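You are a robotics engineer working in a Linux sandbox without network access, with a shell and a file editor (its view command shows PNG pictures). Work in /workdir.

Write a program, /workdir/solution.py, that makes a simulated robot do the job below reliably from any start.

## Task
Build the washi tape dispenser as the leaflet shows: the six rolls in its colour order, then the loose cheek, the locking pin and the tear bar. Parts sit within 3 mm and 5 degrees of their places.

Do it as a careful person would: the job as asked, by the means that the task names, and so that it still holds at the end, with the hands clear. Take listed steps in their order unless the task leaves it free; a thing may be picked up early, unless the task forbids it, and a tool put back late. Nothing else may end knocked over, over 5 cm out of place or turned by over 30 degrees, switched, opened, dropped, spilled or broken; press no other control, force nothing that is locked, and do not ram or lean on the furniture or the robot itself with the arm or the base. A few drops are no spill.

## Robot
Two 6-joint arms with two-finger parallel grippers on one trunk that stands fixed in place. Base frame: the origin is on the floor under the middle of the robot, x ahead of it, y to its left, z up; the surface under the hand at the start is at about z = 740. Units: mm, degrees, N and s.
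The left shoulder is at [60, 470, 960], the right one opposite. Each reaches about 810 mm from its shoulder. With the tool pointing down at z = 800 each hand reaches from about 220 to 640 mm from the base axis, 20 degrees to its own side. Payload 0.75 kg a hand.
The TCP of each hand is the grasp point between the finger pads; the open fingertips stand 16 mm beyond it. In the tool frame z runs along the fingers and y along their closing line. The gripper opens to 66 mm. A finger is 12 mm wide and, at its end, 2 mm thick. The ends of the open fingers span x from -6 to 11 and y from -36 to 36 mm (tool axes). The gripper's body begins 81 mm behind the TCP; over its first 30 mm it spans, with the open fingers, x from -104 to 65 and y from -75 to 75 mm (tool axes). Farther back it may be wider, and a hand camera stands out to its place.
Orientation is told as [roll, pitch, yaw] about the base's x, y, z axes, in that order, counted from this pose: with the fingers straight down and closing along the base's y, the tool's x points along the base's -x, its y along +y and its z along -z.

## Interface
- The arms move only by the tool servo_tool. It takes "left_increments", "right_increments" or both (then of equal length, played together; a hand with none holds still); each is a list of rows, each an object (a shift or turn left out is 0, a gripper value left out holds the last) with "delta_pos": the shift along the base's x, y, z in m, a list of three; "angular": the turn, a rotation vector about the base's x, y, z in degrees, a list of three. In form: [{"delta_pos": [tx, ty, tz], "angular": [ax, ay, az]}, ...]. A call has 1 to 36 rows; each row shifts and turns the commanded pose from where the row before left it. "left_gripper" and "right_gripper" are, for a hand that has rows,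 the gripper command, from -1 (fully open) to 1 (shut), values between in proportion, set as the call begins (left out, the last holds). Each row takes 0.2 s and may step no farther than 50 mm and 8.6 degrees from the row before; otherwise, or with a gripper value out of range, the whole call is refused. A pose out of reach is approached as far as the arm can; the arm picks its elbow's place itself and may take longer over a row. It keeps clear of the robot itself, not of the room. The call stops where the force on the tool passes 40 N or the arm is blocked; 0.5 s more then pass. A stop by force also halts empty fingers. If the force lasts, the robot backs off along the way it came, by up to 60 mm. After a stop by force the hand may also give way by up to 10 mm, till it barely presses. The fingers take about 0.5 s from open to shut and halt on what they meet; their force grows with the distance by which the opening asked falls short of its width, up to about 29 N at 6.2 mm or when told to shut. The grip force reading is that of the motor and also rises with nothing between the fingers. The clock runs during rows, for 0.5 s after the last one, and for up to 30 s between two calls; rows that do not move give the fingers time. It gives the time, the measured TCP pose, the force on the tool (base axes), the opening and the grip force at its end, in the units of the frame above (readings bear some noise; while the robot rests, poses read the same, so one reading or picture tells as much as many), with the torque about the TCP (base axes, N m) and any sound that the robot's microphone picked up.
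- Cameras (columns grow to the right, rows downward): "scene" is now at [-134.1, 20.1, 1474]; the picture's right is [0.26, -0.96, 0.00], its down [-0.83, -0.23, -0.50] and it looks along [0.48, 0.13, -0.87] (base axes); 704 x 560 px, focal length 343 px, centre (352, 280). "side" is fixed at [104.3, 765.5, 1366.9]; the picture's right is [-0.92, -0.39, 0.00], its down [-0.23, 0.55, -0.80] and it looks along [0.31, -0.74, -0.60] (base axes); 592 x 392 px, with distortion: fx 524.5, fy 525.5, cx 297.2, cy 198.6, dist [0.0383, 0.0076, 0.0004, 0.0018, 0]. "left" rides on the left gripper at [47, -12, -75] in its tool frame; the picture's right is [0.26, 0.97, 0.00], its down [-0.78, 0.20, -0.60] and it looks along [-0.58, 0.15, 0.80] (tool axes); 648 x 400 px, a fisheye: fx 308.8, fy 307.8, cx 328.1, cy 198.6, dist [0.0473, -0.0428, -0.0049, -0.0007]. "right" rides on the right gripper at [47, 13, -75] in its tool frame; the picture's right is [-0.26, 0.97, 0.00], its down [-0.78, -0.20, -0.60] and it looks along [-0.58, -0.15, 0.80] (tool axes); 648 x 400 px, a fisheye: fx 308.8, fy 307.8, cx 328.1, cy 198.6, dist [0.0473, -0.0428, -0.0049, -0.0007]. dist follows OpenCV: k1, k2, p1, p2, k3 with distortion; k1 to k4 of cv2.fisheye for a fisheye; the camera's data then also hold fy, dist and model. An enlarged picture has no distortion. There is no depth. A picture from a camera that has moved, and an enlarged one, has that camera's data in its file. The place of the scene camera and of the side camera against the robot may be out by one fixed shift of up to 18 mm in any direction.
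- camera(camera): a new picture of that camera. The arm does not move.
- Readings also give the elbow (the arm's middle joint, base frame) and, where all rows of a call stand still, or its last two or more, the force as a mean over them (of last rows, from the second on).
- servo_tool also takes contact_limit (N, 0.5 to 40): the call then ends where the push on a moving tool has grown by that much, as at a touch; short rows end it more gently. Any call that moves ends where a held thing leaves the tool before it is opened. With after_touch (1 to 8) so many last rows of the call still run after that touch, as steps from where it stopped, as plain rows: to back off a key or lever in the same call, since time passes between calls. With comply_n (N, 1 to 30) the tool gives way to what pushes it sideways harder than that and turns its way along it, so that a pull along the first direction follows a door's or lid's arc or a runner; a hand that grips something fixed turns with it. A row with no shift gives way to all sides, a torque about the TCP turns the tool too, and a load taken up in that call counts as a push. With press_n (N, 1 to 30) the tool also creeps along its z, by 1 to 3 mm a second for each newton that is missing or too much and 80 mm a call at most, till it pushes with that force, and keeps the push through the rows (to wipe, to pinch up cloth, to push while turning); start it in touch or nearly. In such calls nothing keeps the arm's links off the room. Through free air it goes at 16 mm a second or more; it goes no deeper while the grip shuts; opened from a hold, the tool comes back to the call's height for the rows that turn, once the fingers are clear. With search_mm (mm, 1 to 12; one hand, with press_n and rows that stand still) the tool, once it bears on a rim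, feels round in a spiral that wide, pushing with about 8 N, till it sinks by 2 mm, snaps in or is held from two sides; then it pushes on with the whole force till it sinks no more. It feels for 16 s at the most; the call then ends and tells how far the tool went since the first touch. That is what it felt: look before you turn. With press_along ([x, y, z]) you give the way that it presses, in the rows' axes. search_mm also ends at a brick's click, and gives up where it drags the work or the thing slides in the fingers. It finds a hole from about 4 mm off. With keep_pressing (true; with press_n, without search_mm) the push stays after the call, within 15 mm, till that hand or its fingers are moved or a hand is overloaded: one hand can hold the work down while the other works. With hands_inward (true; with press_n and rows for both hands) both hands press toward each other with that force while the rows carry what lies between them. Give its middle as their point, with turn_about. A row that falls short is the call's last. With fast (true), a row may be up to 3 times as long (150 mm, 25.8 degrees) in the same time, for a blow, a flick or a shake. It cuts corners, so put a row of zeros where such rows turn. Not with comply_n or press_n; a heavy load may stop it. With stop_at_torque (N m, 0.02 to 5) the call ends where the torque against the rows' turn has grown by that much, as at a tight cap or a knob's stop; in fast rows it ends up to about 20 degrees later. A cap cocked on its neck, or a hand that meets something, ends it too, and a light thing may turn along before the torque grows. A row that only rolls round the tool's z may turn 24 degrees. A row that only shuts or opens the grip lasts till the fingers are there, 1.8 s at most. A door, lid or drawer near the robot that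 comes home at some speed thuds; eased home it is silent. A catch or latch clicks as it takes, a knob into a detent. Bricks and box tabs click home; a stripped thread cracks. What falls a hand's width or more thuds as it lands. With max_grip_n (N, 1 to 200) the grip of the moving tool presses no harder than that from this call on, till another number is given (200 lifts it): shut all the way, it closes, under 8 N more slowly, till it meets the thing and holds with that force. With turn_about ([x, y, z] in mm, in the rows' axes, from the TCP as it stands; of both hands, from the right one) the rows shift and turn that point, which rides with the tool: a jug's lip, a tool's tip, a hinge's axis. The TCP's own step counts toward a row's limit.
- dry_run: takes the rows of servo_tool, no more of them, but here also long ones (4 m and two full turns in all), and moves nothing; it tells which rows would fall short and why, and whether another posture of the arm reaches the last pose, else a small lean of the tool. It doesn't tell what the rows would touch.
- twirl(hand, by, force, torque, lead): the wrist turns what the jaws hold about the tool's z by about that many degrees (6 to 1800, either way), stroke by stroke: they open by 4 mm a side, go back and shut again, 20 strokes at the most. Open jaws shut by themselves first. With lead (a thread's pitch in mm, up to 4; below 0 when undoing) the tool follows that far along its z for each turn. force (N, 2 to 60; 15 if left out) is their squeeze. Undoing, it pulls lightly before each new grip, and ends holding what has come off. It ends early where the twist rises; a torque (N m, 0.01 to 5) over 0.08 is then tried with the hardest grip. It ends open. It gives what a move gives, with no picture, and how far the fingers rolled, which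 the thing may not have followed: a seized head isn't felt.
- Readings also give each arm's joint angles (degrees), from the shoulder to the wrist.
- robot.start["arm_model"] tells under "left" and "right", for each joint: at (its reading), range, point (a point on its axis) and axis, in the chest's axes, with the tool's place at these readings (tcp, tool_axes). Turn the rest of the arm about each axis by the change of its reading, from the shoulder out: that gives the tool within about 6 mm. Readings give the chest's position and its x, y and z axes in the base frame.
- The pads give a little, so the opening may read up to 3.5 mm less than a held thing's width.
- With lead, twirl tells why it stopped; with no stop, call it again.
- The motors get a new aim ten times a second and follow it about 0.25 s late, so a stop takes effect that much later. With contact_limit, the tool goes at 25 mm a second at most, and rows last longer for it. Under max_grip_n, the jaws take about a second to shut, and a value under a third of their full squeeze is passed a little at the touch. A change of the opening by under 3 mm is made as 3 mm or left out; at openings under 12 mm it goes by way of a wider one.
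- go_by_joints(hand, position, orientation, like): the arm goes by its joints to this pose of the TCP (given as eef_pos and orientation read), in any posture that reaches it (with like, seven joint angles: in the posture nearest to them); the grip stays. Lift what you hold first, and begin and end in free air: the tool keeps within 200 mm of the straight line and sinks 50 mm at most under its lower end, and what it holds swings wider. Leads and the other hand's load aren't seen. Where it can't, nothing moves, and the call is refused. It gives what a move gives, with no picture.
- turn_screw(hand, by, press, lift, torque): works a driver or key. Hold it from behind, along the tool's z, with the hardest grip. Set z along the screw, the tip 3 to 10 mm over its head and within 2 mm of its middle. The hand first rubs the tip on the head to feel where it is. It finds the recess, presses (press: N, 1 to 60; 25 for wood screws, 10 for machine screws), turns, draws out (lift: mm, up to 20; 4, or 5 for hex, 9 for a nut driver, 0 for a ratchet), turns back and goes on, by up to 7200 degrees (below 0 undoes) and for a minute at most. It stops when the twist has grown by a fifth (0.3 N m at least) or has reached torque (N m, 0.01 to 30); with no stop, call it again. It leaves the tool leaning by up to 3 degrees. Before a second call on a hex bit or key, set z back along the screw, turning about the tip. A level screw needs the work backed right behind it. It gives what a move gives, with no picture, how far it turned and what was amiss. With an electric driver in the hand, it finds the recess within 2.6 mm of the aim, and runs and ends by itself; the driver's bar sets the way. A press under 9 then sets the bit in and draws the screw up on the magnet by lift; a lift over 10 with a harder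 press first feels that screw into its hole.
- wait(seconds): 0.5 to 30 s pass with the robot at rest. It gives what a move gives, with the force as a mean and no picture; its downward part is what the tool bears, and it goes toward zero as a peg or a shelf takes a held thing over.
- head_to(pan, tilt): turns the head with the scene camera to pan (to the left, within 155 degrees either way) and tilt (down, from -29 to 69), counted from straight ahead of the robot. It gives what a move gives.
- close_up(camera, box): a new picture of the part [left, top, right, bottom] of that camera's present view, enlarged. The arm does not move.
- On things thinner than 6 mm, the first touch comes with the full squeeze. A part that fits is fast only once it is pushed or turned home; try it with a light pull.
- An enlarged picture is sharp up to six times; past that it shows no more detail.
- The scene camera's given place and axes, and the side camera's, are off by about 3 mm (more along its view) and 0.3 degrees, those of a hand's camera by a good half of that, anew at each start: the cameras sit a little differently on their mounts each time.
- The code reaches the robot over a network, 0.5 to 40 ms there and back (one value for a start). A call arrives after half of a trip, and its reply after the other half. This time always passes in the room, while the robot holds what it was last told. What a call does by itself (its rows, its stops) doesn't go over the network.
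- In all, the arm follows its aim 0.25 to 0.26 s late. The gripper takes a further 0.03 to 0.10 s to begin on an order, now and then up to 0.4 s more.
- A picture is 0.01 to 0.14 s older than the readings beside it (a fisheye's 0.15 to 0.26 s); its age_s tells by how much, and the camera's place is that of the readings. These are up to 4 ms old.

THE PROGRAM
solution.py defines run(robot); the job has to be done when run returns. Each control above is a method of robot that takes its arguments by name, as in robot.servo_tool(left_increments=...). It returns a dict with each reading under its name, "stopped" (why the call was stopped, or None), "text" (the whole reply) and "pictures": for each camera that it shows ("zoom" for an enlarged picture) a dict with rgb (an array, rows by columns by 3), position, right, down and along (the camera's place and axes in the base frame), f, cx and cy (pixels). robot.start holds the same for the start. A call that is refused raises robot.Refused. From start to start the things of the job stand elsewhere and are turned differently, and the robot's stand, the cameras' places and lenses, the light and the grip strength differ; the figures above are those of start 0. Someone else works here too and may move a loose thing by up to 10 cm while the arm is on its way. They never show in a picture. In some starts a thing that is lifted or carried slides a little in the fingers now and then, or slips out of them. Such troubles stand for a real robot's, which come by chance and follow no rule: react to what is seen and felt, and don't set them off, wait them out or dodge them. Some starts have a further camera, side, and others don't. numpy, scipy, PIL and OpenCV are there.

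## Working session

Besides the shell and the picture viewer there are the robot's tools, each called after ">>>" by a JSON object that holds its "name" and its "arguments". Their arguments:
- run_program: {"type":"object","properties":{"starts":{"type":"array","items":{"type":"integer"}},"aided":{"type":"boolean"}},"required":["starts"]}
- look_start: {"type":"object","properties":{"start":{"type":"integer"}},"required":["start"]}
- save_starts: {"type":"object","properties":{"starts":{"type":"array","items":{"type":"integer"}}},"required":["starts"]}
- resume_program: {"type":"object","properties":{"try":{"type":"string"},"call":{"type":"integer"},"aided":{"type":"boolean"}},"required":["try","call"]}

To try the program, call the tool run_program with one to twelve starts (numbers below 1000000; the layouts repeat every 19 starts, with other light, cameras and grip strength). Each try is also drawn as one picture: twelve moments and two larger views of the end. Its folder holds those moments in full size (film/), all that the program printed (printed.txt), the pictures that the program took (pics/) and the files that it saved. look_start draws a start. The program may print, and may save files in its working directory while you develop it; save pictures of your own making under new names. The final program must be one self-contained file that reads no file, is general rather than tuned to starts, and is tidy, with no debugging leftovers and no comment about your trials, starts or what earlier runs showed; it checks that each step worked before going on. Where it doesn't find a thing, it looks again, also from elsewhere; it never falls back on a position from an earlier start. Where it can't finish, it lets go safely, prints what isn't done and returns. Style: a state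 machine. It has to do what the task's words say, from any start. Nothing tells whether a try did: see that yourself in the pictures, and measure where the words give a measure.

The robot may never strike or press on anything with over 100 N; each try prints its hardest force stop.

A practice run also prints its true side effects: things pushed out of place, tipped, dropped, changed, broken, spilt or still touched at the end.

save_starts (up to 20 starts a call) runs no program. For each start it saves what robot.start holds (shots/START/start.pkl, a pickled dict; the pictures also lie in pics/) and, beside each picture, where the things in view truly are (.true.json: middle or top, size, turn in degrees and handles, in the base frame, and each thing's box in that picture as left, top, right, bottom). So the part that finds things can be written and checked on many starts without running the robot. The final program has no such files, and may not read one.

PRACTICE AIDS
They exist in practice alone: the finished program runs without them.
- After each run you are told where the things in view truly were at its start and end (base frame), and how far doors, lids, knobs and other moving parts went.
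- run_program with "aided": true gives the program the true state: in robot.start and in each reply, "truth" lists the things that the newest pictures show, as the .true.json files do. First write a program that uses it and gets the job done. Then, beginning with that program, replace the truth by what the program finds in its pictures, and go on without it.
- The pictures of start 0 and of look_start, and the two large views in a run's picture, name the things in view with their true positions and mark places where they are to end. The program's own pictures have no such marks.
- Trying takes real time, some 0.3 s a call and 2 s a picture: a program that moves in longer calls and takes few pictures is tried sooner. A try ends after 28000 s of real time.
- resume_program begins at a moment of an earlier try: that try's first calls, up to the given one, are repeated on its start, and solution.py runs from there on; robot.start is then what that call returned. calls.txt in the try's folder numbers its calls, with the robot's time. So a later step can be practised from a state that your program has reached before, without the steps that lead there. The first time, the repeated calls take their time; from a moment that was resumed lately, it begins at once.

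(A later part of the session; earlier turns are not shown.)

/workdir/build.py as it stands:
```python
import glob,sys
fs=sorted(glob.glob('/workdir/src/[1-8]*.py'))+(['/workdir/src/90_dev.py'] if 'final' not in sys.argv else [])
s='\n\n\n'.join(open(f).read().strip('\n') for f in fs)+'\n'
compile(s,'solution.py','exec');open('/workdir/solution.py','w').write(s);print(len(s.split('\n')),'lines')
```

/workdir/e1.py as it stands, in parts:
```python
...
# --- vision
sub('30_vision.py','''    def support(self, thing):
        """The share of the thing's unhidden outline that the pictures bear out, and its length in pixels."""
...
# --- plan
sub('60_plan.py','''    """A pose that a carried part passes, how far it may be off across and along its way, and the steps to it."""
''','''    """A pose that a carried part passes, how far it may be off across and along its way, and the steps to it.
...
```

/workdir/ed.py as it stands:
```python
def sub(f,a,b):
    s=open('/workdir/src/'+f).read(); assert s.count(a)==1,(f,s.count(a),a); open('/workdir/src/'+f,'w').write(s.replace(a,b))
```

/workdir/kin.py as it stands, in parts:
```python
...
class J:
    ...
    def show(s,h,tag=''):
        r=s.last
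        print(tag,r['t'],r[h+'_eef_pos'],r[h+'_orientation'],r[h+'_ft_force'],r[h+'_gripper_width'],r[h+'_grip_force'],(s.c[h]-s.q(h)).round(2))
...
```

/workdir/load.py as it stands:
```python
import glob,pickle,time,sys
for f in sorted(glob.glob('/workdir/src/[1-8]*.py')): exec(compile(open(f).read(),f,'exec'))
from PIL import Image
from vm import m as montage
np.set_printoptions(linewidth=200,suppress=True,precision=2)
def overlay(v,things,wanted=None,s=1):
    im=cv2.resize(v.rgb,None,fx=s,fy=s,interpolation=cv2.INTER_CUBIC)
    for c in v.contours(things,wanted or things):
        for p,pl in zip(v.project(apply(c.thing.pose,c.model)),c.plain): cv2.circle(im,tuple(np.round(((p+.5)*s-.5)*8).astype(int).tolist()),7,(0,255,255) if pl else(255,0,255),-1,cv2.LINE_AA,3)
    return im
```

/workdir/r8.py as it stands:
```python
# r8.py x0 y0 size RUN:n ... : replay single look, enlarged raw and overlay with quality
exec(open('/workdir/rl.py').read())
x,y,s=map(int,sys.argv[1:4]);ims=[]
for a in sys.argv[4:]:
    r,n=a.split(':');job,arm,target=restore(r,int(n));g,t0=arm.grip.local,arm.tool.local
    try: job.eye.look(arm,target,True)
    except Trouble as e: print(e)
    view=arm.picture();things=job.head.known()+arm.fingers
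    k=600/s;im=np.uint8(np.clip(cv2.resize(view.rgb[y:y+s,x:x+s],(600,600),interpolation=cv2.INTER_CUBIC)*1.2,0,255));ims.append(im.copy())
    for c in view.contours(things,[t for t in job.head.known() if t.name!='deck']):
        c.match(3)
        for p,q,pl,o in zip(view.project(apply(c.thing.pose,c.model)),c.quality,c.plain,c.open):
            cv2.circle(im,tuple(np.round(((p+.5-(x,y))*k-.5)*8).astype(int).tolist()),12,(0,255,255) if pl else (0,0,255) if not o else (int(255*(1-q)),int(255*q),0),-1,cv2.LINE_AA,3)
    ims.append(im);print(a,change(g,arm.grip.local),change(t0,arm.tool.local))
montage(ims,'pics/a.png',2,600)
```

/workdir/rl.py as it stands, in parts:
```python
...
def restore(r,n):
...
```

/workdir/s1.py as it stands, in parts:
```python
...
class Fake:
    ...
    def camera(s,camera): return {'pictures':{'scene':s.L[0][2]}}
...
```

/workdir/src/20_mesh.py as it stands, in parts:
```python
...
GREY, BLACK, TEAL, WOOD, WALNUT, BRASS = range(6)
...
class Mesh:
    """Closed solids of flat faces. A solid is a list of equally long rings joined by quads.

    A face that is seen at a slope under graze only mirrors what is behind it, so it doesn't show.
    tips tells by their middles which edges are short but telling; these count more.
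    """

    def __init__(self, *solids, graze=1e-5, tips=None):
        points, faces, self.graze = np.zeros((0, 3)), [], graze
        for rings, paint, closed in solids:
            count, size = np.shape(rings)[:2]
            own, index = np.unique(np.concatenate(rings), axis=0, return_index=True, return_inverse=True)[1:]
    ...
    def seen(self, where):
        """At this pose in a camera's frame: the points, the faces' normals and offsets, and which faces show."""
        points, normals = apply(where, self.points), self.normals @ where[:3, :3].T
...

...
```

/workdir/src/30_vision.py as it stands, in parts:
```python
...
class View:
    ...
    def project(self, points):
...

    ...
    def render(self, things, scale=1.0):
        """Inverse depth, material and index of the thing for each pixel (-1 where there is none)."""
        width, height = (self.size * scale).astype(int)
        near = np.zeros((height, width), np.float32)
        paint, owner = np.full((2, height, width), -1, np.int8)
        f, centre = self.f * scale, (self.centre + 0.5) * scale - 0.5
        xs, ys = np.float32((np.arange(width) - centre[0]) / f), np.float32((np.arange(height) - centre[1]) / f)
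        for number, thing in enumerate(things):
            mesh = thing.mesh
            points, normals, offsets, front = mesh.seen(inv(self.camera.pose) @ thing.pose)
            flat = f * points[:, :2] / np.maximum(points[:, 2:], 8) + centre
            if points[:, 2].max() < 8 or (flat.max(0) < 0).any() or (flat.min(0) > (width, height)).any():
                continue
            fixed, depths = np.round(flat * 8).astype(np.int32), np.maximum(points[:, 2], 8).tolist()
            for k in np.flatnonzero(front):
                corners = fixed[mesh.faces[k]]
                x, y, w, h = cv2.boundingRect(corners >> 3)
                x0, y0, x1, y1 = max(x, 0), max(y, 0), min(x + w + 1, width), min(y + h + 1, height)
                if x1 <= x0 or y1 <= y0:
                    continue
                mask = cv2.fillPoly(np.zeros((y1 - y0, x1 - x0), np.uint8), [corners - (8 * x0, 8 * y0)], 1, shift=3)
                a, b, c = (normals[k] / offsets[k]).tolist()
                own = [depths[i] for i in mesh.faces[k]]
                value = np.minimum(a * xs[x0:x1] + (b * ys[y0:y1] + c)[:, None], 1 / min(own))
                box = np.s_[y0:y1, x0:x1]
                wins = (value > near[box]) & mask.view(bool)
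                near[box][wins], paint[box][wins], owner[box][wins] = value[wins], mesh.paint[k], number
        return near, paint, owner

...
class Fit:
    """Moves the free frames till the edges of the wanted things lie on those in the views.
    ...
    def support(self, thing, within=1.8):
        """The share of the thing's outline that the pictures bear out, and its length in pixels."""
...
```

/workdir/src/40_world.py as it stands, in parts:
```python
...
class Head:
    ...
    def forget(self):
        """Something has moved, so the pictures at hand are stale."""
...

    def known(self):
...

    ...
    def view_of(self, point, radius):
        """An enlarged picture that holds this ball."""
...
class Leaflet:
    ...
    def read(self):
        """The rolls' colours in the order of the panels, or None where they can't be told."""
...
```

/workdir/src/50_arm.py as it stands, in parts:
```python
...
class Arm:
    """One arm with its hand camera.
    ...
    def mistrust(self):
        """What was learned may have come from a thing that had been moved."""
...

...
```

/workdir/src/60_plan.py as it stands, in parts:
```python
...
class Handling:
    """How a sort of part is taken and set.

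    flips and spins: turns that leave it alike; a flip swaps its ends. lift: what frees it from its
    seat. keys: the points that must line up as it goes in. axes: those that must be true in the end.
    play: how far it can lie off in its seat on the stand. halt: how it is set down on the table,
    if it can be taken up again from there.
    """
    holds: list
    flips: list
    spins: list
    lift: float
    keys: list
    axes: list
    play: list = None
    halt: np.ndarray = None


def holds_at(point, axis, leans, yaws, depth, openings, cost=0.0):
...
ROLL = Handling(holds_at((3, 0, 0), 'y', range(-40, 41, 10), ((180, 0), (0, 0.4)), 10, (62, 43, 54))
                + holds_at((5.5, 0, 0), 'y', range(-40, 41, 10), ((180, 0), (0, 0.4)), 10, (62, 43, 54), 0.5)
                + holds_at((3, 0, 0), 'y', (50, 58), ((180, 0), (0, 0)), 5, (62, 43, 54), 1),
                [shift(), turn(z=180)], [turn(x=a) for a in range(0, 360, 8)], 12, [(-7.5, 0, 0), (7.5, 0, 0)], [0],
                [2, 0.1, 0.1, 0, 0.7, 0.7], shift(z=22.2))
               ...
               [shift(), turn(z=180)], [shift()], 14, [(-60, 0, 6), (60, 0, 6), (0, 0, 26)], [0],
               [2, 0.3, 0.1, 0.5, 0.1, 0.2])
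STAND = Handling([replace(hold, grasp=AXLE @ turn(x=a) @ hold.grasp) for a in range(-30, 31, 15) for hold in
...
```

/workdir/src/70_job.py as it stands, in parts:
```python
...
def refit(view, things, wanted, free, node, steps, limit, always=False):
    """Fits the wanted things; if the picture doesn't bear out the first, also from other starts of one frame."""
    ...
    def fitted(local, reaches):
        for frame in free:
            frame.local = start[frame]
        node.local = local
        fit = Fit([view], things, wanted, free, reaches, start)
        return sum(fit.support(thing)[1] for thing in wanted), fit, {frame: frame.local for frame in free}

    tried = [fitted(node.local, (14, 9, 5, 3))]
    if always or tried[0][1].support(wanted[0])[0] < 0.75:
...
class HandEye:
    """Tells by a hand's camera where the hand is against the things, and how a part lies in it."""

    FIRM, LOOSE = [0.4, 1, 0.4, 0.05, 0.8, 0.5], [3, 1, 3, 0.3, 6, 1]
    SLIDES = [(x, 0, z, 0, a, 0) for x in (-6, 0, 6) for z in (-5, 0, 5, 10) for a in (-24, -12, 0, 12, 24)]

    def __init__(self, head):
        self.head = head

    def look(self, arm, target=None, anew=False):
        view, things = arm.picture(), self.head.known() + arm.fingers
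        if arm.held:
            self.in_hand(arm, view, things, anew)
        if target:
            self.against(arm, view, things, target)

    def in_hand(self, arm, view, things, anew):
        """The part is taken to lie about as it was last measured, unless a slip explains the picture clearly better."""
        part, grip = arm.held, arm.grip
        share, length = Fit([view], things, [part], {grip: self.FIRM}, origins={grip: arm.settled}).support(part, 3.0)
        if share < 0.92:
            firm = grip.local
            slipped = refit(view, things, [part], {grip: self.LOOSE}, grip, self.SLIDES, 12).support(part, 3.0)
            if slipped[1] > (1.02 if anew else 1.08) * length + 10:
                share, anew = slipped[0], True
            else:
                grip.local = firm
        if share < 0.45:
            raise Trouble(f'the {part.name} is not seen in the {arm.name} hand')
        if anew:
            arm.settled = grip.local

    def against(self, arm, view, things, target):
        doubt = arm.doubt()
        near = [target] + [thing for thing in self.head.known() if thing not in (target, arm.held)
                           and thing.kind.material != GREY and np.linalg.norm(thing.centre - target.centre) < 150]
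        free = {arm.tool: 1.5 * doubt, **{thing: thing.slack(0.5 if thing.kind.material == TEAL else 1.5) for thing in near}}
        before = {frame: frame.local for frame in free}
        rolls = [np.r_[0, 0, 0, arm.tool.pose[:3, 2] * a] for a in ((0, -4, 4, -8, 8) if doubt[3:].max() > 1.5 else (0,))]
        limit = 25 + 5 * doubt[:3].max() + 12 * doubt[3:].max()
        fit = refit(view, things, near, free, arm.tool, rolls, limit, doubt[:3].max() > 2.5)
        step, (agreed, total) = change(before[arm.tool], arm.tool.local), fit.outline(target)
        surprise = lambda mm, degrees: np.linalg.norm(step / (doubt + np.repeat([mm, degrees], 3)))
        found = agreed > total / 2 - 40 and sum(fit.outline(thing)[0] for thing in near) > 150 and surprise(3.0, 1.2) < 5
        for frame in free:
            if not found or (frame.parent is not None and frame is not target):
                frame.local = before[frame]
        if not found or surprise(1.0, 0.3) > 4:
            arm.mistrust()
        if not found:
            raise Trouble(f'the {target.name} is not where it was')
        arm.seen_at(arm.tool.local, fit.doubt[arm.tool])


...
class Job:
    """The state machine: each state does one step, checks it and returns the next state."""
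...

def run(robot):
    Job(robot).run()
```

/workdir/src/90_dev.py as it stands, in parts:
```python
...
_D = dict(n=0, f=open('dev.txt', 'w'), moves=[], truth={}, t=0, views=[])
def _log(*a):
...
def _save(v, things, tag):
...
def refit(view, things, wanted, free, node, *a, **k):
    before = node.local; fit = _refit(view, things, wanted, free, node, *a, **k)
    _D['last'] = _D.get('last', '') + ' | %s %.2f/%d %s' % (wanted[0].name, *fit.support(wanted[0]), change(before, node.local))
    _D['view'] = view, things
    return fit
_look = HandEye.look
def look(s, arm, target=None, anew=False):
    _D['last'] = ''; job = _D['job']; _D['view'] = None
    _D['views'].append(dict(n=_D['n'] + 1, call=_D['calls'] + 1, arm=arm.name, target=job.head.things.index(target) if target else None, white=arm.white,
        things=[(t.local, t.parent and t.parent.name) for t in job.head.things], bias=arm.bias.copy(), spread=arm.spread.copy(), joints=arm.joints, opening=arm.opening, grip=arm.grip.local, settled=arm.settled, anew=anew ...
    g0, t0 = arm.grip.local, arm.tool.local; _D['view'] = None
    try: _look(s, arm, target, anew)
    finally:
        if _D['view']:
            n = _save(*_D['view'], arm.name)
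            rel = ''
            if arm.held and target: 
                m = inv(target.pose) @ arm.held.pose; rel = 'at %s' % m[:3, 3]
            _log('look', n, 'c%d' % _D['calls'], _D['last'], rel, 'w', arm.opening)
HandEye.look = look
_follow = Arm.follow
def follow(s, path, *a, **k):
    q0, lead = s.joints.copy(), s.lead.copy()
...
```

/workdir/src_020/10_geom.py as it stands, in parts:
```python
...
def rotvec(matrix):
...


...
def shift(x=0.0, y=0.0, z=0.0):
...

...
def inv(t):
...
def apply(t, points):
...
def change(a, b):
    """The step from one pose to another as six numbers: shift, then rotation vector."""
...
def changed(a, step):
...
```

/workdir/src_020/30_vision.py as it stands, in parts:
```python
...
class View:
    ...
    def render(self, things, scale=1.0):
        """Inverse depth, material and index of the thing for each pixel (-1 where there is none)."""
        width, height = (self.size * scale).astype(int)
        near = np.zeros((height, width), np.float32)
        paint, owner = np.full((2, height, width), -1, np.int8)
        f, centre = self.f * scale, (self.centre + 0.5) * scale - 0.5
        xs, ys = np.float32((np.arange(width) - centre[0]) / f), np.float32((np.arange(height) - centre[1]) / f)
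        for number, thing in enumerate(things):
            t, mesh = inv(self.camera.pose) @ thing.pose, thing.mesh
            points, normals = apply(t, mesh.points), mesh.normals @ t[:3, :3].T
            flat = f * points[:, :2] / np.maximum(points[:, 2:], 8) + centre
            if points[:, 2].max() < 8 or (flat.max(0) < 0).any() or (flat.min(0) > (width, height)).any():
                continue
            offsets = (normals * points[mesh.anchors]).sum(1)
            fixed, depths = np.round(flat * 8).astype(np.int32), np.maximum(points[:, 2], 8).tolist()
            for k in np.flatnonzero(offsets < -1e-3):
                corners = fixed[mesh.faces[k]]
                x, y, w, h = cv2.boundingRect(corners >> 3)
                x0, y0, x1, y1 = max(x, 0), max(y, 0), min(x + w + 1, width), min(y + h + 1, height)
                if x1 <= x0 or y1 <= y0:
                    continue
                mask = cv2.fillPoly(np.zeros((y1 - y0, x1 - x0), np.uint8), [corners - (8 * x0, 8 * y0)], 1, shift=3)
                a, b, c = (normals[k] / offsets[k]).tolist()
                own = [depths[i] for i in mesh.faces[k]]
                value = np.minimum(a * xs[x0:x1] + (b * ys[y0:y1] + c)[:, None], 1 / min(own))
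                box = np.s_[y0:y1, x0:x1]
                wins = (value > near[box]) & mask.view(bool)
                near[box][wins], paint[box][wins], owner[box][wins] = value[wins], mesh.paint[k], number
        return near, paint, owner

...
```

View /workdir/pics/a.png

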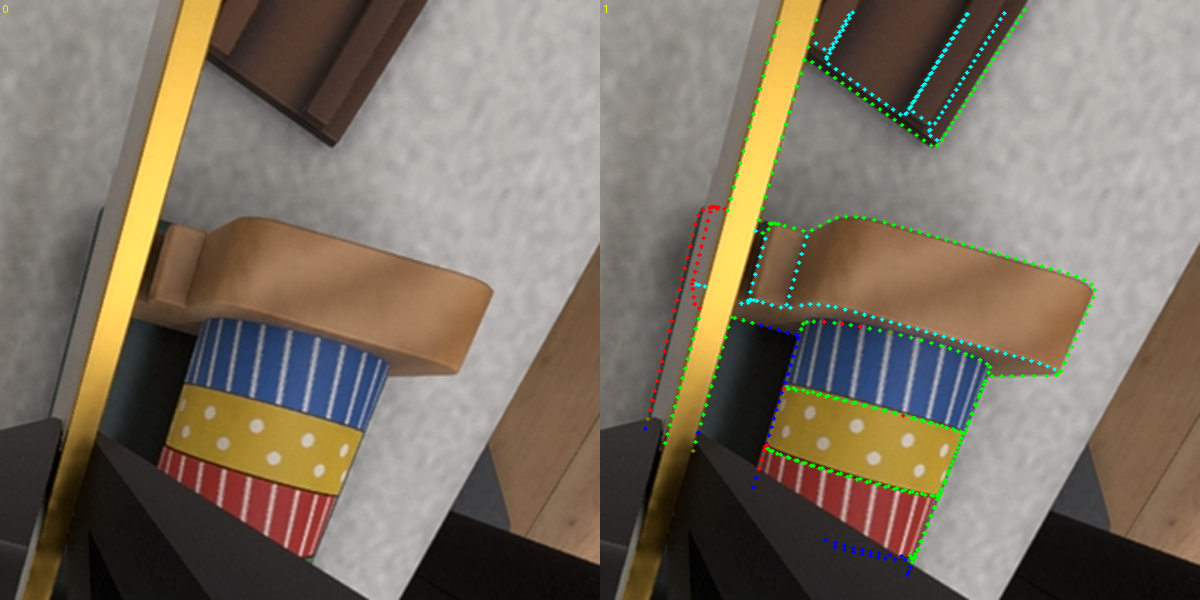

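```bash
cd /workdir && cat > e2.py <<'EOF'
from ed import sub
sub('20_mesh.py','''only mirrors what is behind it, so it doesn't show.''','''only mirrors the table, and its edges don't show.''')
sub('30_vision.py','''            points, normals, offsets, front = mesh.seen(inv(self.camera.pose) @ thing.pose)
''','''            points, normals, offsets, shows = mesh.seen(inv(self.camera.pose) @ thing.pose)
            paints = np.where(shows, mesh.paint, GREY)
''')
sub('30_vision.py','for k in np.flatnonzero(front):','for k in np.flatnonzero(offsets < -1e-3):')
sub('30_vision.py','value[wins], mesh.paint[k], number','value[wins], paints[k], number')
s=open('src/70_job.py').read()
a=s.index("        share, length = Fit([view], things, [part], {grip: self.FIRM}");b=s.index("        if share < 0.45:")
s=s[:a]+'''
        def firm():
            fit = Fit([view], things, [part], {grip: self.FIRM}, origins={grip: arm.settled})
            return *fit.support(part, 3.0), grip.local

        best = firm()
        if best[0] < 0.92:
            slipped = *refit(view, things, [part], {grip: self.LOOSE}, grip, self.SLIDES, 12).support(part, 3.0), grip.local
            best = max(best, firm(), key=lambda found: found[1])
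            if slipped[1] > (1.02 if anew else 1.06) * best[1] + 10:
                best, anew = slipped, True
        share, _, grip.local = best
'''+s[b:]
open('src/70_job.py','w').write(s)
EOF
python3 e2.py && python3 build.py && (python3 r6.py 020_start1 92 102 > t1.txt & python3 r6.py 020_start10 92 102 > t2.txt; wait; cut -c1-170 t1.txt t2.txt)
```

```text
1858 lines
92 t0.88/625 grip tool [0 1.6 0.4 -0.2 0.2 0.1]
93 t0.92/809 grip tool [0.8 0.6 0.5 -0.2 -0.1 -0]
take [ 1.3  0.  -1.5  0.   0.3  0. ]
94 t0.94/382 grip [-0 1.3 -0 0 -0.1 0.2] tool [0 0 0 0 0 0]
95 t0.91/340 s0.97/907 grip [-0 0.1 0 0 -0.1 -0.1] tool [-2.4 3.7 -0.8 -0.5 -0.4 -0] at [-18.4 -40.6 90.9] [1.6 -2.3 -0.7]
96 t0.91/326 s0.87/675 grip [0 0.1 -0 -0 -0 -0] tool [0.2 0.1 -0.2 -0.2 -0.1 -0.1] at [-14.6 -32.2 67.8] [-0.5 0.5 0]
97 t0.90/318 t0.91/321 s0.89/596 grip [-0 0.4 -0 -0 0 0] tool [-0.4 0.3 -0.7 -0.1 -0.1 0] at [-15.8 -32.4 59.4] [-0.3 2.1 0.3]
98 t0.84/294 t0.86/301 s0.93/471 grip [0 -0.2 0 0 -0 -0.1] tool [0.2 -0.4 0.7 0.5 -0 0] at [-14.9 -37 61.1] [-8.5 3.5 0.4]
99 t0.89/306 t0.87/298 s0.85/310 grip [-0 -0 -0 -0 0.1 -0] tool [0.1 -0.2 0.4 0.2 -0.3 0] at [-15.5 -34.2 51.6] [-8.2 2.4 0.2]
100 t0.90/319 t0.89/314 s0.90/494 grip [-0 -0.1 -0 0 0.1 0.3] tool [0.2 0.4 -0.3 -0.2 0.2 0] at [-15.4 -33.9 49.9] [-8.4 0.3 0]
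101 t0.89/310 t0.90/313 s0.89/501 grip [-0 0.1 -0 0 -0 0] tool [0.1 -0 0.3 -0.1 -0.1 0] at [-15.3 -33.9 48.5] [-8.6 -0.6 -0]
102 t0.89/319 t0.89/320 s0.90/506 grip [0 0.2 0 0 -0 -0] tool [-0.1 -0.1 -0.1 -0.1 -0 -0] at [-15.2 -34 49.3] [-8.6 -0.9 -0.1]
92 t0.85/604 t0.98/692 grip tool [2.7 10.2 6.8 1.7 -0.9 0.1]
93 t0.99/897 t0.99/897 grip tool [-3 0.4 -2.1 0.3 -0.6 -0]
take [-0.3  0.   0.4  0.  -0.1  0. ]
94 t0.89/350 t0.95/387 grip [-0.5 -0.8 2.2 -0 -3.1 0.6] tool [0 0 0 0 0 0]
95 t0.92/324 s0.13/64 s0.95/388 grip [-0 0.4 0.1 0 -0.3 0] tool [-13.4 -6.7 4.6 -2.5 -2.6 -0.4] at [-22.2 -40.6 100.3] [-8.7 4.1 -0.2]
96 t0.95/251 s0.97/637 grip [-0 0.1 0.1 0 -0.2 -0.1] tool [-0.1 -0.7 -1.3 0 -0.1 0.1] at [-16.4 -33 72.3] [-10.1 3.8 0.3]
97 t0.96/292 s0.96/553 grip [-0 -0.2 0 -0 -0.1 0] tool [-0.1 0.2 -0 0.1 0 0] at [-17.8 -36.6 72.8] [-7.9 3.9 0.3]
98 t0.92/242 s0.96/589 grip [0 0 -0 -0 0.1 0] tool [0.2 -1.1 0.4 -0.1 -0.1 0.1] at [-15.8 -35.1 70.2] [-7.1 3.6 0.4]
99 t0.95/232 s0.96/605 grip [0 0.1 -0 -0 0 0] tool [-0.1 0.7 -0.8 0.1 0 -0] at [-14.4 -35.1 61.4] [-6.9 3.2 0.3]
100 t0.92/223 s0.95/599 grip [0 0.1 -0 0 0 -0] tool [0 0.1 0.4 -0 -0.1 -0] at [-15.6 -34.2 55.1] [-6.8 3.2 0.3]
101 t0.89/214 t0.87/237 s0.88/584 grip [-0.3 -0 0.9 -0 -2.1 0.7] tool [-0.1 0.4 0.1 -0.2 -0 -0] at [-13.4 -33.8 46.2] [-7 0.6 -0.6]
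102 t0.86/246 t0.86/249 s0.90/585 grip [-0 0.1 0 -0 0 0.3] tool [0.1 -0 -0.1 -0 -0 -0] at [-14.8 -33.7 45.6] [-7 0.5 -0.3]
```

```bash
cd /workdir && cat > e3.py <<'EOF'
from ed import sub
sub('60_plan.py','''    if it can be taken up again from there.
''','''    if it can be taken up again from there. slip: how far it may be taken to have slid in the fingers.
''')
sub('60_plan.py','''    halt: np.ndarray = None
''','''    halt: np.ndarray = None
    slip: tuple = (3, 1, 3, 0.3, 6, 1)
''')
sub('60_plan.py','''[2, 0.3, 0.1, 0.5, 0.1, 0.2])''','''[2, 0.3, 0.1, 0.5, 0.1, 0.2], slip=(3, 1, 0.3, 0.05, 0.3, 1))''')
sub('70_job.py','''    FIRM, LOOSE = [0.4, 1, 0.4, 0.05, 0.8, 0.5], [3, 1, 3, 0.3, 6, 1]
''','''    FIRM = (0.4, 1, 0.4, 0.05, 0.8, 0.5)
''')
sub('70_job.py','''        part, grip = arm.held, arm.grip

        def firm():
            fit = Fit([view], things, [part], {grip: self.FIRM}, origins={grip: arm.settled})
''','''        part, grip, slip = arm.held, arm.grip, arm.held.handling.slip

        def firm():
            fit = Fit([view], things, [part], {grip: np.minimum(self.FIRM, slip)}, origins={grip: arm.settled})
''')
sub('70_job.py','{grip: self.LOOSE}','{grip: slip}')
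sub('90_dev.py','''    try: _look(s, arm, target, anew)
    finally:
        if _D['view']:''','''    try: _look(s, arm, target, anew)
    finally:
        _D['last'] += ' || grip %s tool %s' % (change(g0, arm.grip.local) if arm.held else '', change(t0, arm.tool.local))
        if _D['view']:''')
sub('90_dev.py','''    _D['last'] = _D.get('last', '') + ' | %s %.2f/%d %s' % (wanted[0].name, *fit.support(wanted[0]), change(before, node.local))
    _D['view'] = view, things
    return fit
''','''    _D['last'] = _D.get('last', '') + ' | %s %.2f/%d' % (wanted[0].name[:3], *fit.support(wanted[0]))
    return fit
_picture = Arm.picture
def picture(s):
    v = _picture(s); _D['view'] = v, _D['job'].head.known() + s.fingers
    return v
Arm.picture = picture
''')
sub('90_dev.py','''rel = 'at %s' % m[:3, 3]''','''rel = 'at %s %s' % (m[:3, 3], rotvec(m))''')
sub('90_dev.py','''            _log('look', n, 'c%d' % _D['calls'], _D['last'], rel, 'w', arm.opening)
''','''            _log('look', n, 'c%d' % _D['calls'], _D['last'], rel, 'w', arm.opening)
            if anew and target and arm.held and arm.held.name == 'tear bar':
                job.head.forget(); _log('headbar', _save(job.head.view_of(arm.held.centre, 115), job.head.known(), 'headbar'))
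''')
sub('90_dev.py','''def run(robot):
    job =''','''SKIP = True
_choose = Job.choose
def choose(s):
    if SKIP: s.order = [p for p in s.order if p.handling is not ROLL or p is s.order[0] and False]
    return _choose(s)
Job.choose = choose
def run(robot):
    job =''')
EOF
python3 e3.py && python3 build.py && (python3 r6.py 020_start8 15 20 > t1.txt;python3 r6.py 020_start8 53 58 >> t1.txt & python3 r6.py 020_start10 92 98 > t2.txt; python3 r6.py 020_start1 33 38 >> t2.txt; wait; cut -c1-150 t1.txt t2.txt)
```

```text
1872 lines
15 y0.92/591 y0.92/585 grip tool [-0 1.9 0.4 0.7 -0 0.1]
16 y0.92/832 grip tool [-0.8 0.4 0.3 0.2 -0.5 -0]
take [-1.2  0.  -0.6  0.  -0.1  0. ]
17 y0.86/844 y0.87/853 grip [1.3 1.2 -0.1 -0 0.4 -0.3] tool [0 0 0 0 0 0]
18 y0.68/683 y0.90/892 s0.80/509 grip [0.8 -0.6 -3.4 0 -0.5 -0.1] tool [-0.2 0.1 -1.3 0.6 -0 0.2] at [89.2 8.9 100.9] [-7.7 -0.5 0.1]
19 y0.94/953 s0.89/761 grip [0.1 -0.1 -0 0 -0.1 0.1] tool [-0.7 0.5 0.4 0 -0.1 -0.1] at [84.4 8.2 56.6] [-7.7 -0.2 -0]
20 y0.76/495 y0.74/499 s0.84/1129 grip [-0 0.1 0.1 -0 0.2 -0.1] tool [0.3 0.9 1 0.4 -0.4 0] at [47.2 9.2 55.8] [-7.9 -0.5 0.1]
53 o0.91/538 grip tool [0 -0.9 0.2 0.4 -0 -0]
54 o0.92/746 grip tool [0.1 -0.1 0.2 0.1 0 -0.1]
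take [ 1.7  0.  -1.6  0.   0.3  0. ]
55 o0.91/853 grip [-0.3 -0.5 -0.1 0 -0.3 -0.5] tool [0 0 0 0 0 0]
56 o0.65/628 o0.86/828 s0.83/408 grip [-0.3 0.8 -4.5 0 5.1 0.2] tool [-0.8 0.2 0.7 -0.2 -0.4 0] at [88.6 3.3 103.8] [6.8 -5.1 -0.5]
57 o0.92/895 s0.82/514 grip [0.1 0.2 -0.5 -0 0 -0] tool [0 -0.5 -0.3 0.4 -0 -0.1] at [83.6 6.1 55.9] [8.4 -0.1 -0.2]
58 o0.77/461 o0.77/462 s0.73/773 s0.73/772 grip [0 0 0.3 0 0.2 0] tool [1.1 -0.3 0.9 0.4 -0.3 -0.1] at [47.6 6.2 56] [8.7 -0.8 -0.3]
92 t0.85/604 t0.98/692 grip tool [2.7 10.2 6.8 1.7 -0.9 0.1]
93 t0.99/897 t0.99/897 grip tool [-3 0.4 -2.1 0.3 -0.6 -0]
take [-0.3  0.   0.4  0.  -0.1  0. ]
94 t0.87/348 t0.89/344 grip [-0 -1 0.1 0 -0 -0] tool [0 0 0 0 0 0]
95 t0.75/264 t0.76/263 s0.14/70 s0.95/386 grip [-0 0.4 0 -0 -0 0.2] tool [-13.3 -6.6 4.8 -2.6 -2.6 -0.4] at [-23.8 -40.5 103.1] [-8.6 7.5 -0]
96 t0.82/215 t0.83/215 s0.96/626 grip [-0 -0 0 0 -0 -0] tool [-0.1 -0.9 -1.5 0.1 -0.1 0.1] at [-18.2 -32.8 75] [-10 7.4 0.3]
97 t0.77/228 t0.76/228 s0.96/552 grip [-0 -0.2 0 -0 -0 0] tool [-0.2 0.2 -0 0.1 0 0] at [-19.7 -36.6 75.5] [-7.9 7.6 0.5]
98 t0.82/208 t0.81/205 s0.96/589 grip [0 0 -0 -0 0 0] tool [0.2 -1.1 0.4 -0.1 -0.1 0.1] at [-17.7 -35 72.8] [-7.1 7.2 0.5]
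33 r0.93/767 s0.93/1266 grip [0.2 0.2 -0 0 -0.2 -0] tool [-0.1 0.5 -0.2 -0 0 0] at [82.3 6.6 54.9] [7.8 -0.1 -0.2]
34 r0.89/507 s0.97/1457 grip [-0.3 -0.2 -0 0 0.1 0] tool [-0.4 0.2 -0.1 0.1 -0.2 0.1] at [47.4 6.5 55.3] [8.2 0.7 0.1]
35 r0.88/473 s0.89/1101 grip [0.2 0 0.1 0 -0.1 -0] tool [-0.5 1.1 0.2 -0.1 -0.2 -0] at [-11.3 5.6 56.2] [8.4 -0.3 -0.2]
36 r0.55/191 r0.69/177 s0.86/1114 grip [-3 1.7 -1.8 -0 -12.5 0.3] tool [0.2 0.5 0.1 -0 -0 0] at [-16.5 9 56.2] [8.1 -12.6 -1]
37 r0.59/211 r0.60/233 s0.88/1199 grip [0.9 0.5 0.3 -0 -1 0] tool [0.8 -1.3 -0.1 0 0 -0.1] at [-18.5 8.6 57.5] [7.8 -9.6 -1.5]
38 r0.35/211 r0.59/398 s0.91/1218 grip [5.8 0.5 -7.2 0 0.7 -0.7] tool [0.6 -0.7 0.1 0 -0 -0] at [-20 8.3 63.9] [8.3 -8.3 -0.4]
```

```bash
cd /workdir && cat > t.py <<'EOF'
exec(open('/workdir/rl.py').read())
job,arm,target=restore('020_start10',94);v=arm.picture()
for g in ([0,-1,0.4,0,0,0],[-0.8,-0.8,3.6,0,-5.5,0.9]):
    arm.grip.local=changed(shift(),np.array(g,float));print(v.project(apply(arm.held.pose,[(69,0,32),(-69,0,32)])))
im=v.rgb[420:520,230:330]
montage([cv2.resize(im,(400,400))],'pics/b.png',1,400)
EOF
python3 t.py; python3 r8.py 200 60 330 020_start1:35 020_start1:36
```

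```text
[[281.33 470.49]
 [433.3  -82.47]]
[[278.05 477.92]
 [422.82 -46.08]]
020_start1:35 [ 0.1   0.11  0.08  0.   -0.1  -0.04] [-0.48  1.1   0.21 -0.11 -0.24 -0.05]
020_start1:36 [-0.75  0.61 -0.18 -0.    0.88  0.14] [ 0.23  0.47  0.14 -0.04 -0.01  0.02]
```

View /workdir/pics/a.png

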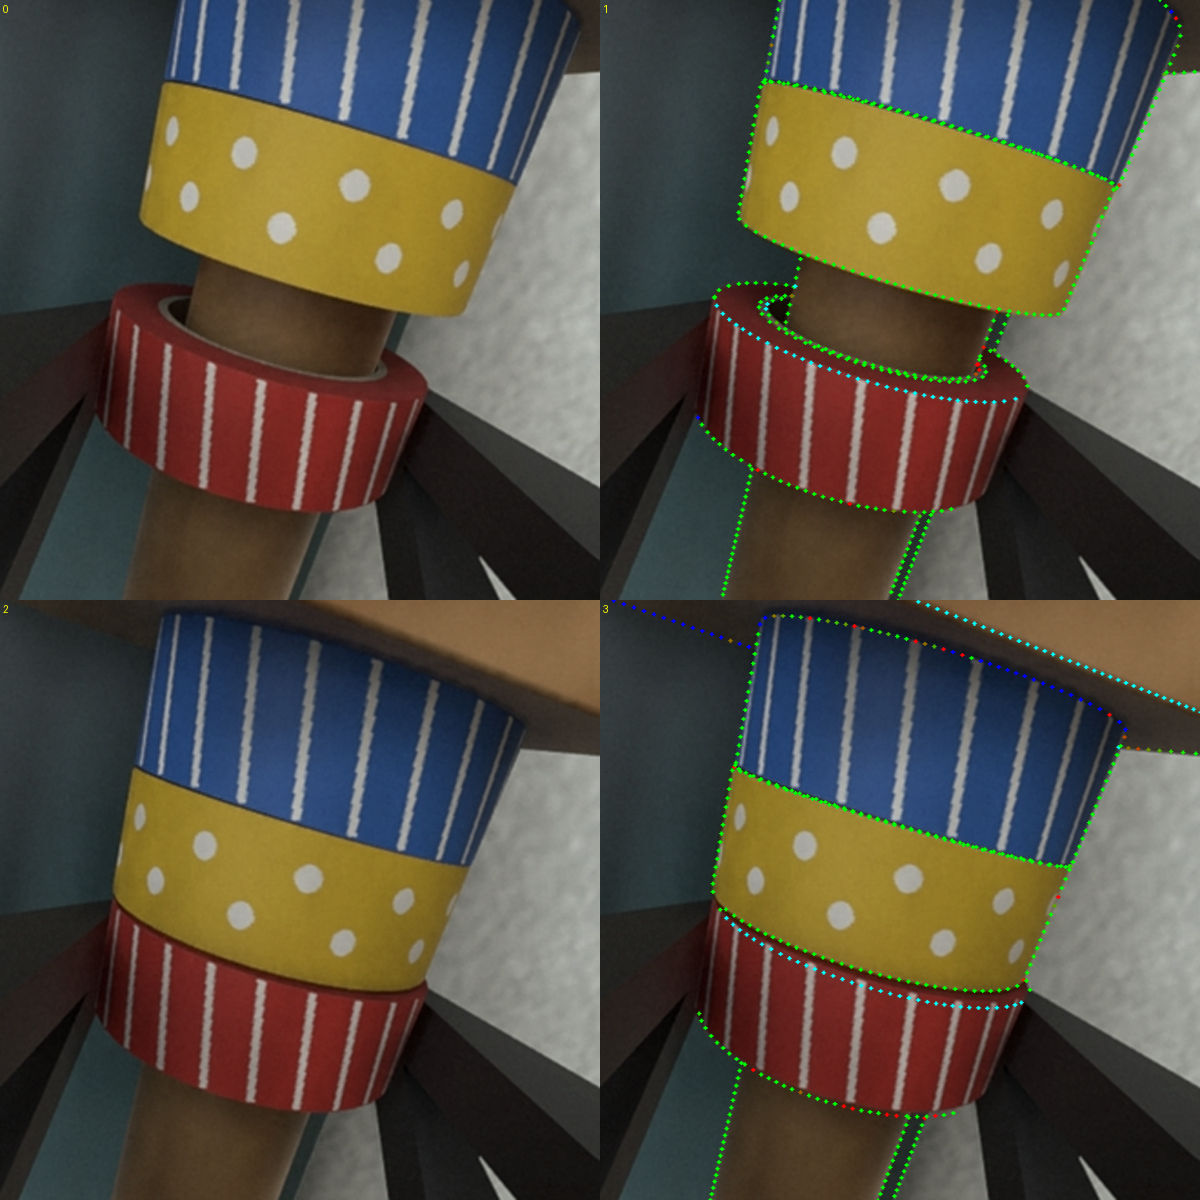

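```bash
cd /workdir && cat > e4.py <<'EOF'
from ed import sub
sub('70_job.py','''        if arm.held:
            self.in_hand(arm, view, things, anew)
        if target:
            self.against(arm, view, things, target)
''','''        seats = {thing: thing.local for thing in self.head.known() if thing.parent and thing not in (target, arm.held)}
        if target:
            self.against(arm, view, things, target)
        if arm.held:
            self.in_hand(arm, view, things, anew)
        for thing, seat in seats.items():
            thing.local = seat
''')
sub('70_job.py','''        for frame in free:
            if not found or (frame.parent is not None and frame is not target):
                frame.local = before[frame]
        if not found or surprise(1.0, 0.3) > 4:
            arm.mistrust()
        if not found:
            raise''','''        if not found or surprise(1.0, 0.3) > 4:
            arm.mistrust()
        if not found:
            for frame in free:
                frame.local = before[frame]
            raise''')
sub('70_job.py','''if slipped[1] > (1.02 if anew else 1.06) * best[1] + 10:''','''if slipped[1] > (1.02 * best[1] + 15 if anew else 1.06 * best[1] + 30):''')
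EOF
python3 e4.py && python3 build.py && (python3 r6.py 020_start1 33 38 > t1.txt; python3 r6.py 020_start5 76 90 >> t1.txt & python3 r6.py 020_start8 53 58 > t2.txt; python3 r6.py 020_start10 81 90 >> t2.txt; wait; cut -c1-150 t1.txt t2.txt); DRAW=1 python3 p1.py | cut -c1-150
```

```text
1874 lines
33 s0.93/1266 r0.92/703 grip [0.2 0.2 -0 0 -0.1 -0] tool [-0.1 0.5 -0.2 -0 0 0] at [82.3 6.6 54.9] [7.8 -0.1 -0.1]
34 s0.97/1450 r0.87/498 grip [-0.3 -0.2 -0.1 -0 -0 0] tool [-0.4 0.2 -0.1 0.1 -0.2 0.1] at [47.4 6.5 55.4] [8.2 0.7 0.1]
35 s0.89/1102 r0.88/475 grip [0.2 0 0.1 0 -0 -0.1] tool [-0.5 1.1 0.2 -0.1 -0.2 -0] at [-11.3 5.6 56.2] [8.4 -0.3 -0.2]
36 s0.86/1124 r0.87/180 r0.84/212 grip [-0.2 0.1 -0.2 -0 0.2 0] tool [0.2 0.5 0.1 -0 -0 0] at [-20.8 7.4 55.9] [8 0.1 0.1]
37 s0.88/1190 r0.86/168 r0.80/164 grip [0.6 -0.2 0.5 -0 -0.9 0.1] tool [0.8 -1.3 -0.1 0 0 -0.1] at [-22.6 6.3 57.1] [7.8 3.2 -0.4]
38 s0.91/1233 r0.70/302 r0.74/327 grip [3.1 2.1 -8.4 0 -12 -1.3] tool [0.6 -0.7 0.1 0 -0 -0] at [-20 7.7 63.2] [8.3 -8.2 0.4]
76 o0.90/598 grip tool [2.2 -0.1 0.3 -0.4 -0.3 0.5]
77 o0.89/829 grip tool [-0 -0.4 -0.1 -0.1 0.1 0]
take [-0.7  0.   0.1  0.  -0.1  0. ]
78 o0.85/872 o0.86/887 grip [0.7 -2.1 0.1 0 -0 -0.1] tool [0 0 0 0 0 0]
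79 s0.75/385 s0.75/385 o0.84/804 o0.84/816 grip [0.2 0.7 -0 -0 -0.2 -0.2] tool [-1.6 -0.2 -0.3 -0.4 -0.6 -0.1] at [87.7 5.1 100.9] [7.1 -0.6 -0.5]
80 s0.80/554 o0.87/878 o0.87/876 grip [0.2 -0.1 -0 -0 0 -0.1] tool [-0.2 -0.7 0.9 0.3 -0.4 -0] at [83.7 6.7 57.1] [8.6 -0.5 0.1]
81 s0.74/834 s0.74/833 o0.78/478 o0.78/479 grip [-0.1 -0.1 -0.4 0 0.3 0.1] tool [0.2 -1 0.7 0.4 -0.6 0] at [47.5 5.3 57.6] [8.6 -0.8 -0.3]
82 s0.68/722 s0.68/719 o0.75/458 o0.75/460 grip [0 0.2 0.2 -0 -0.1 -0] tool [0.2 0.2 0.2 -0 -0.1 -0] at [47.6 7.4 56.7] [8 0.1 0.4]
83 s0.78/899 o0.73/447 o0.72/440 grip [-0.3 0.1 -0.1 0 0.1 0.1] tool [-0.5 -0.2 -1.1 -0.5 0.5 0.1] at [26.7 6.3 54.3] [7.4 0.3 -0]
85 c0.89/468 o0.03/28 o0.04/38 grip [0.4 0.3 0.4 -0 -0.1 -0.1] tool [0.1 1.3 0.2 -0.2 -0.1 0.2] at [1 -72.1 58.9] [27.3 -28.1 87]the orange roll is no
86 c0.90/459 o0.00/0 o0.02/15 grip [-7.1 -0.1 -3.6 -0 -10.9 -0.1] tool [-0.2 -0.1 0.4 -0 -0.2 0] at [-2.3 -62.6 22.3] [18.4 -18.2 89.1]the orange roll
87 o0.01/2 o0.01/3 grip [6.9 -0.3 3.5 -0 10.7 0.1] tool [0 0 0 0 0 0] the orange roll is not seen in the right hand
88 s0.45/450 s0.44/446 grip [0 0 0 0 0 0] tool [0 0 0 0 0 0] at [100.2 -36.2 76.5] [23.8 -24.3 88.2]the stand is not where it was
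89 s0.45/512 s0.45/476 o0.01/5 o0.01/3 grip [0 0.2 0 -0 -0 -0] tool [-6.2 0.3 1.6 -0.5 -2.2 -0.2] at [77.9 -35.1 50.5] [21.3 -26.4 88.1]the orange rol
90 s0.43/449 s0.54/541 o0.00/1 o0.01/5 grip [7.3 -0.1 5.9 -0 -4 0] tool [4.9 -0.9 -3 0.4 3.5 0.1] at [82 -25.6 44.2] [19.4 -17.8 89]the orange roll is
53 o0.91/538 grip tool [0 -0.9 0.2 0.4 -0 -0]
54 o0.92/746 grip tool [0.1 -0.1 0.2 0.1 0 -0.1]
take [ 1.7  0.  -1.6  0.   0.3  0. ]
55 o0.91/853 grip [-0.3 -0.5 -0.1 0 -0.3 -0.5] tool [0 0 0 0 0 0]
56 s0.73/348 s0.72/343 o0.65/631 o0.87/830 grip [-0.3 0.8 -4.5 0 5.1 0.2] tool [-0.8 0.5 0.7 -0.2 -0.4 0] at [88.7 3.6 103.7] [6.7 -5 -0.5]
57 s0.81/513 o0.92/900 grip [0.1 0.2 -0.5 -0 0 -0] tool [0 -0.7 -0.2 0.5 -0 -0.1] at [83.6 6.2 55.9] [8.4 -0.1 -0.1]
58 s0.73/773 s0.73/769 o0.76/463 o0.76/464 grip [0 0 0.3 0 0.2 0] tool [1.1 -0.3 0.9 0.4 -0.3 -0.1] at [47.6 6.2 56] [8.7 -0.8 -0.3]
81 p0.02/8 p0.85/449 grip tool [-7.4 6.9 -9.8 1.3 0.7 0.8]
82 p0.87/576 p0.81/526 grip tool [-2.1 -2.3 -0.8 0.2 -0.7 0.1]
take [-0.8  0.  -0.2  0.   1.   0. ]
83 p0.60/345 p0.76/409 grip [-0.7 -1.3 -2.3 0 0.3 -0.6] tool [0 0 0 0 0 0]
84 s0.65/124 s0.73/139 p0.90/291 grip [-0.2 0.5 -0.2 0 -0.3 -0.1] tool [-5 -6.6 4.9 -0.9 -0.3 1.5] at [59.7 3.4 98.3] [-1.9 1.8 112.2]
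85 s0.68/131 s0.69/140 p0.94/260 grip [0.1 0.1 -0.1 0 0.1 -0.1] tool [-2.8 -1 0.3 0.2 -0.5 0] at [55.9 10.2 76.1] [-0.8 0.5 110.7]
86 s0.69/128 s0.69/133 p0.95/242 grip [-0 0.2 0 -0 0 0] tool [-1.8 -0.1 -0 0.2 -0.4 -0] at [53.9 12.5 68.3] [0.8 -0.4 110.7]
87 s0.66/132 s0.66/132 p0.96/235 grip [0.1 -0.2 0.1 0 0.1 -0] tool [-0.7 -0 0.3 -0 -0.4 0] at [54.1 9.2 68.9] [-0.1 0.4 110.9]
88 s0.77/230 p0.92/155 grip [0 0.1 0 -0 0 0.1] tool [-1.9 -0.1 0.2 0 -0.8 -0.1] at [53.7 10.9 55.2] [-0.2 1 110.5]
89 s0.72/275 s0.72/275 p0.87/91 p0.87/103 grip [-0.1 0 0 0 -0.1 -0] tool [-1.7 0.1 0.1 0.1 -0.9 -0.1] at [54 9.6 34] [-0.4 1.1 110.6]
90 s0.75/365 s0.75/365 p0.76/97 p0.81/90 grip [-0 0.1 0 -0 0.2 0.3] tool [-2.2 0 -0.8 -0.2 -2.3 -0.2] at [54.1 5.7 12.3] [-1.6 3.9 110.5]
 0  383  -12   162 | r1.1 l0.9 l0.7 r0.6 l0.6 r0.6 r0.3 l0.2 l0.0 519 537 534 583 5s
 1  354  107   -93 | l2.4 l0.7 l1.3 r2.4 l0.9 l1.0 r1.1 l0.0 l0.0 540 470 572 607 7s
 2  496   44   -81 | r5.4 l7.2l2.2 l7.8l2.8 r2.2 l7.4r2.5 r1.8 r3.8 l4.5 l0.2 686 616 626 630 11s
 3  387  -21   -48 | r1.3 r1.3 lT9.0r0.7 r0.9 r4.3 r1.1 r1.5 l3.9 l0.2 676 625 551 518 14s
 4  360    0    69 | r5.0l1.1 l0.6 l0.6 r4.5l0.6 l0.6 r6.2 INF l0.5 l0.6 112.0 left 0.0 10s
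 5  375   15   -15 | r1.9 l2.5 l2.5 r1.4 l2.5 r1.4 r1.3 l1.6 l0.8 97.0 left 0.2 4s
 6  396   57   -44 | r1.8 l4.3l1.0 l4.3l1.0 r1.3 l4.3 r1.2 r1.7 l1.5 l0.0 619 567 620 588 13s
 7  330   15    94 | r4.1l1.2 l0.6 l0.6 r3.0 l0.6 r2.9 rT9.4l0.6 l0.3 l0.0 127.0 left 0.2 7s
 8  375  -15    10 | r3.8r1.2 l1.3 l1.4 r2.3 l1.3 r2.3 r1.4 l1.2 l2.8 116.0 left 0.3 6s
 9  360   75   -66 | r1.7 l2.0 l2.0 r1.0 l2.0 r0.9 r0.1 l0.3 l0.0 86.0 left 0.4 5s
10  330  -45    94 | r2.2 l0.9 l0.7 r1.2 l0.6 r1.2 r1.2 l0.0 l0.4 148.0 left 0.7 4s
11  405   75   -76 | r3.0 l2.4 l2.4 r2.2 l2.4 r1.1 r0.4 l0.8 l0.0 94.0 left 0.8 6s
12  330  -45    94 | r2.2 l0.9 l0.8 r1.2 l0.7 r1.2 r3.8 l0.0 l0.4 105.0 right 0.3 4s
13  375  -45   145 | r1.1 l1.3 l1.2 r0.6 l0.7 r0.6 r0.3 l0.6 l0.6 112.0 left 0.9 4s
14  465   15   -19 | r4.2 r2.7 r5.0 r3.1 r2.8 r2.8 r8.6 l4.5 l1.0 55.0 left 0.9 8s
15  375   15  -144 | r1.2 l0.7 l0.7 r0.6 l0.8 r0.6 r1.3 l0.2 l0.0 102.0 left 0.5 5s
16  360  -45    63 | r4.4r1.1 l0.9 l0.7 r2.8 l0.7 r2.8 rT15.0l0.6 l0.2 l5.4 169.0 right 1.6 6s
17  345  -45    82 | rT12.9r3.4 l0.9 l1.7 r2.4 l0.7 l2.7 rT10.2l0.2 l0.0 l1.5 104.0 left 0.2 13s
18  345  -45   109 | r1.4 l1.1 l0.9 r0.9 l0.6 r0.8 r1.8 l0.1 l0.3 77.0 right 0.2 4s
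```

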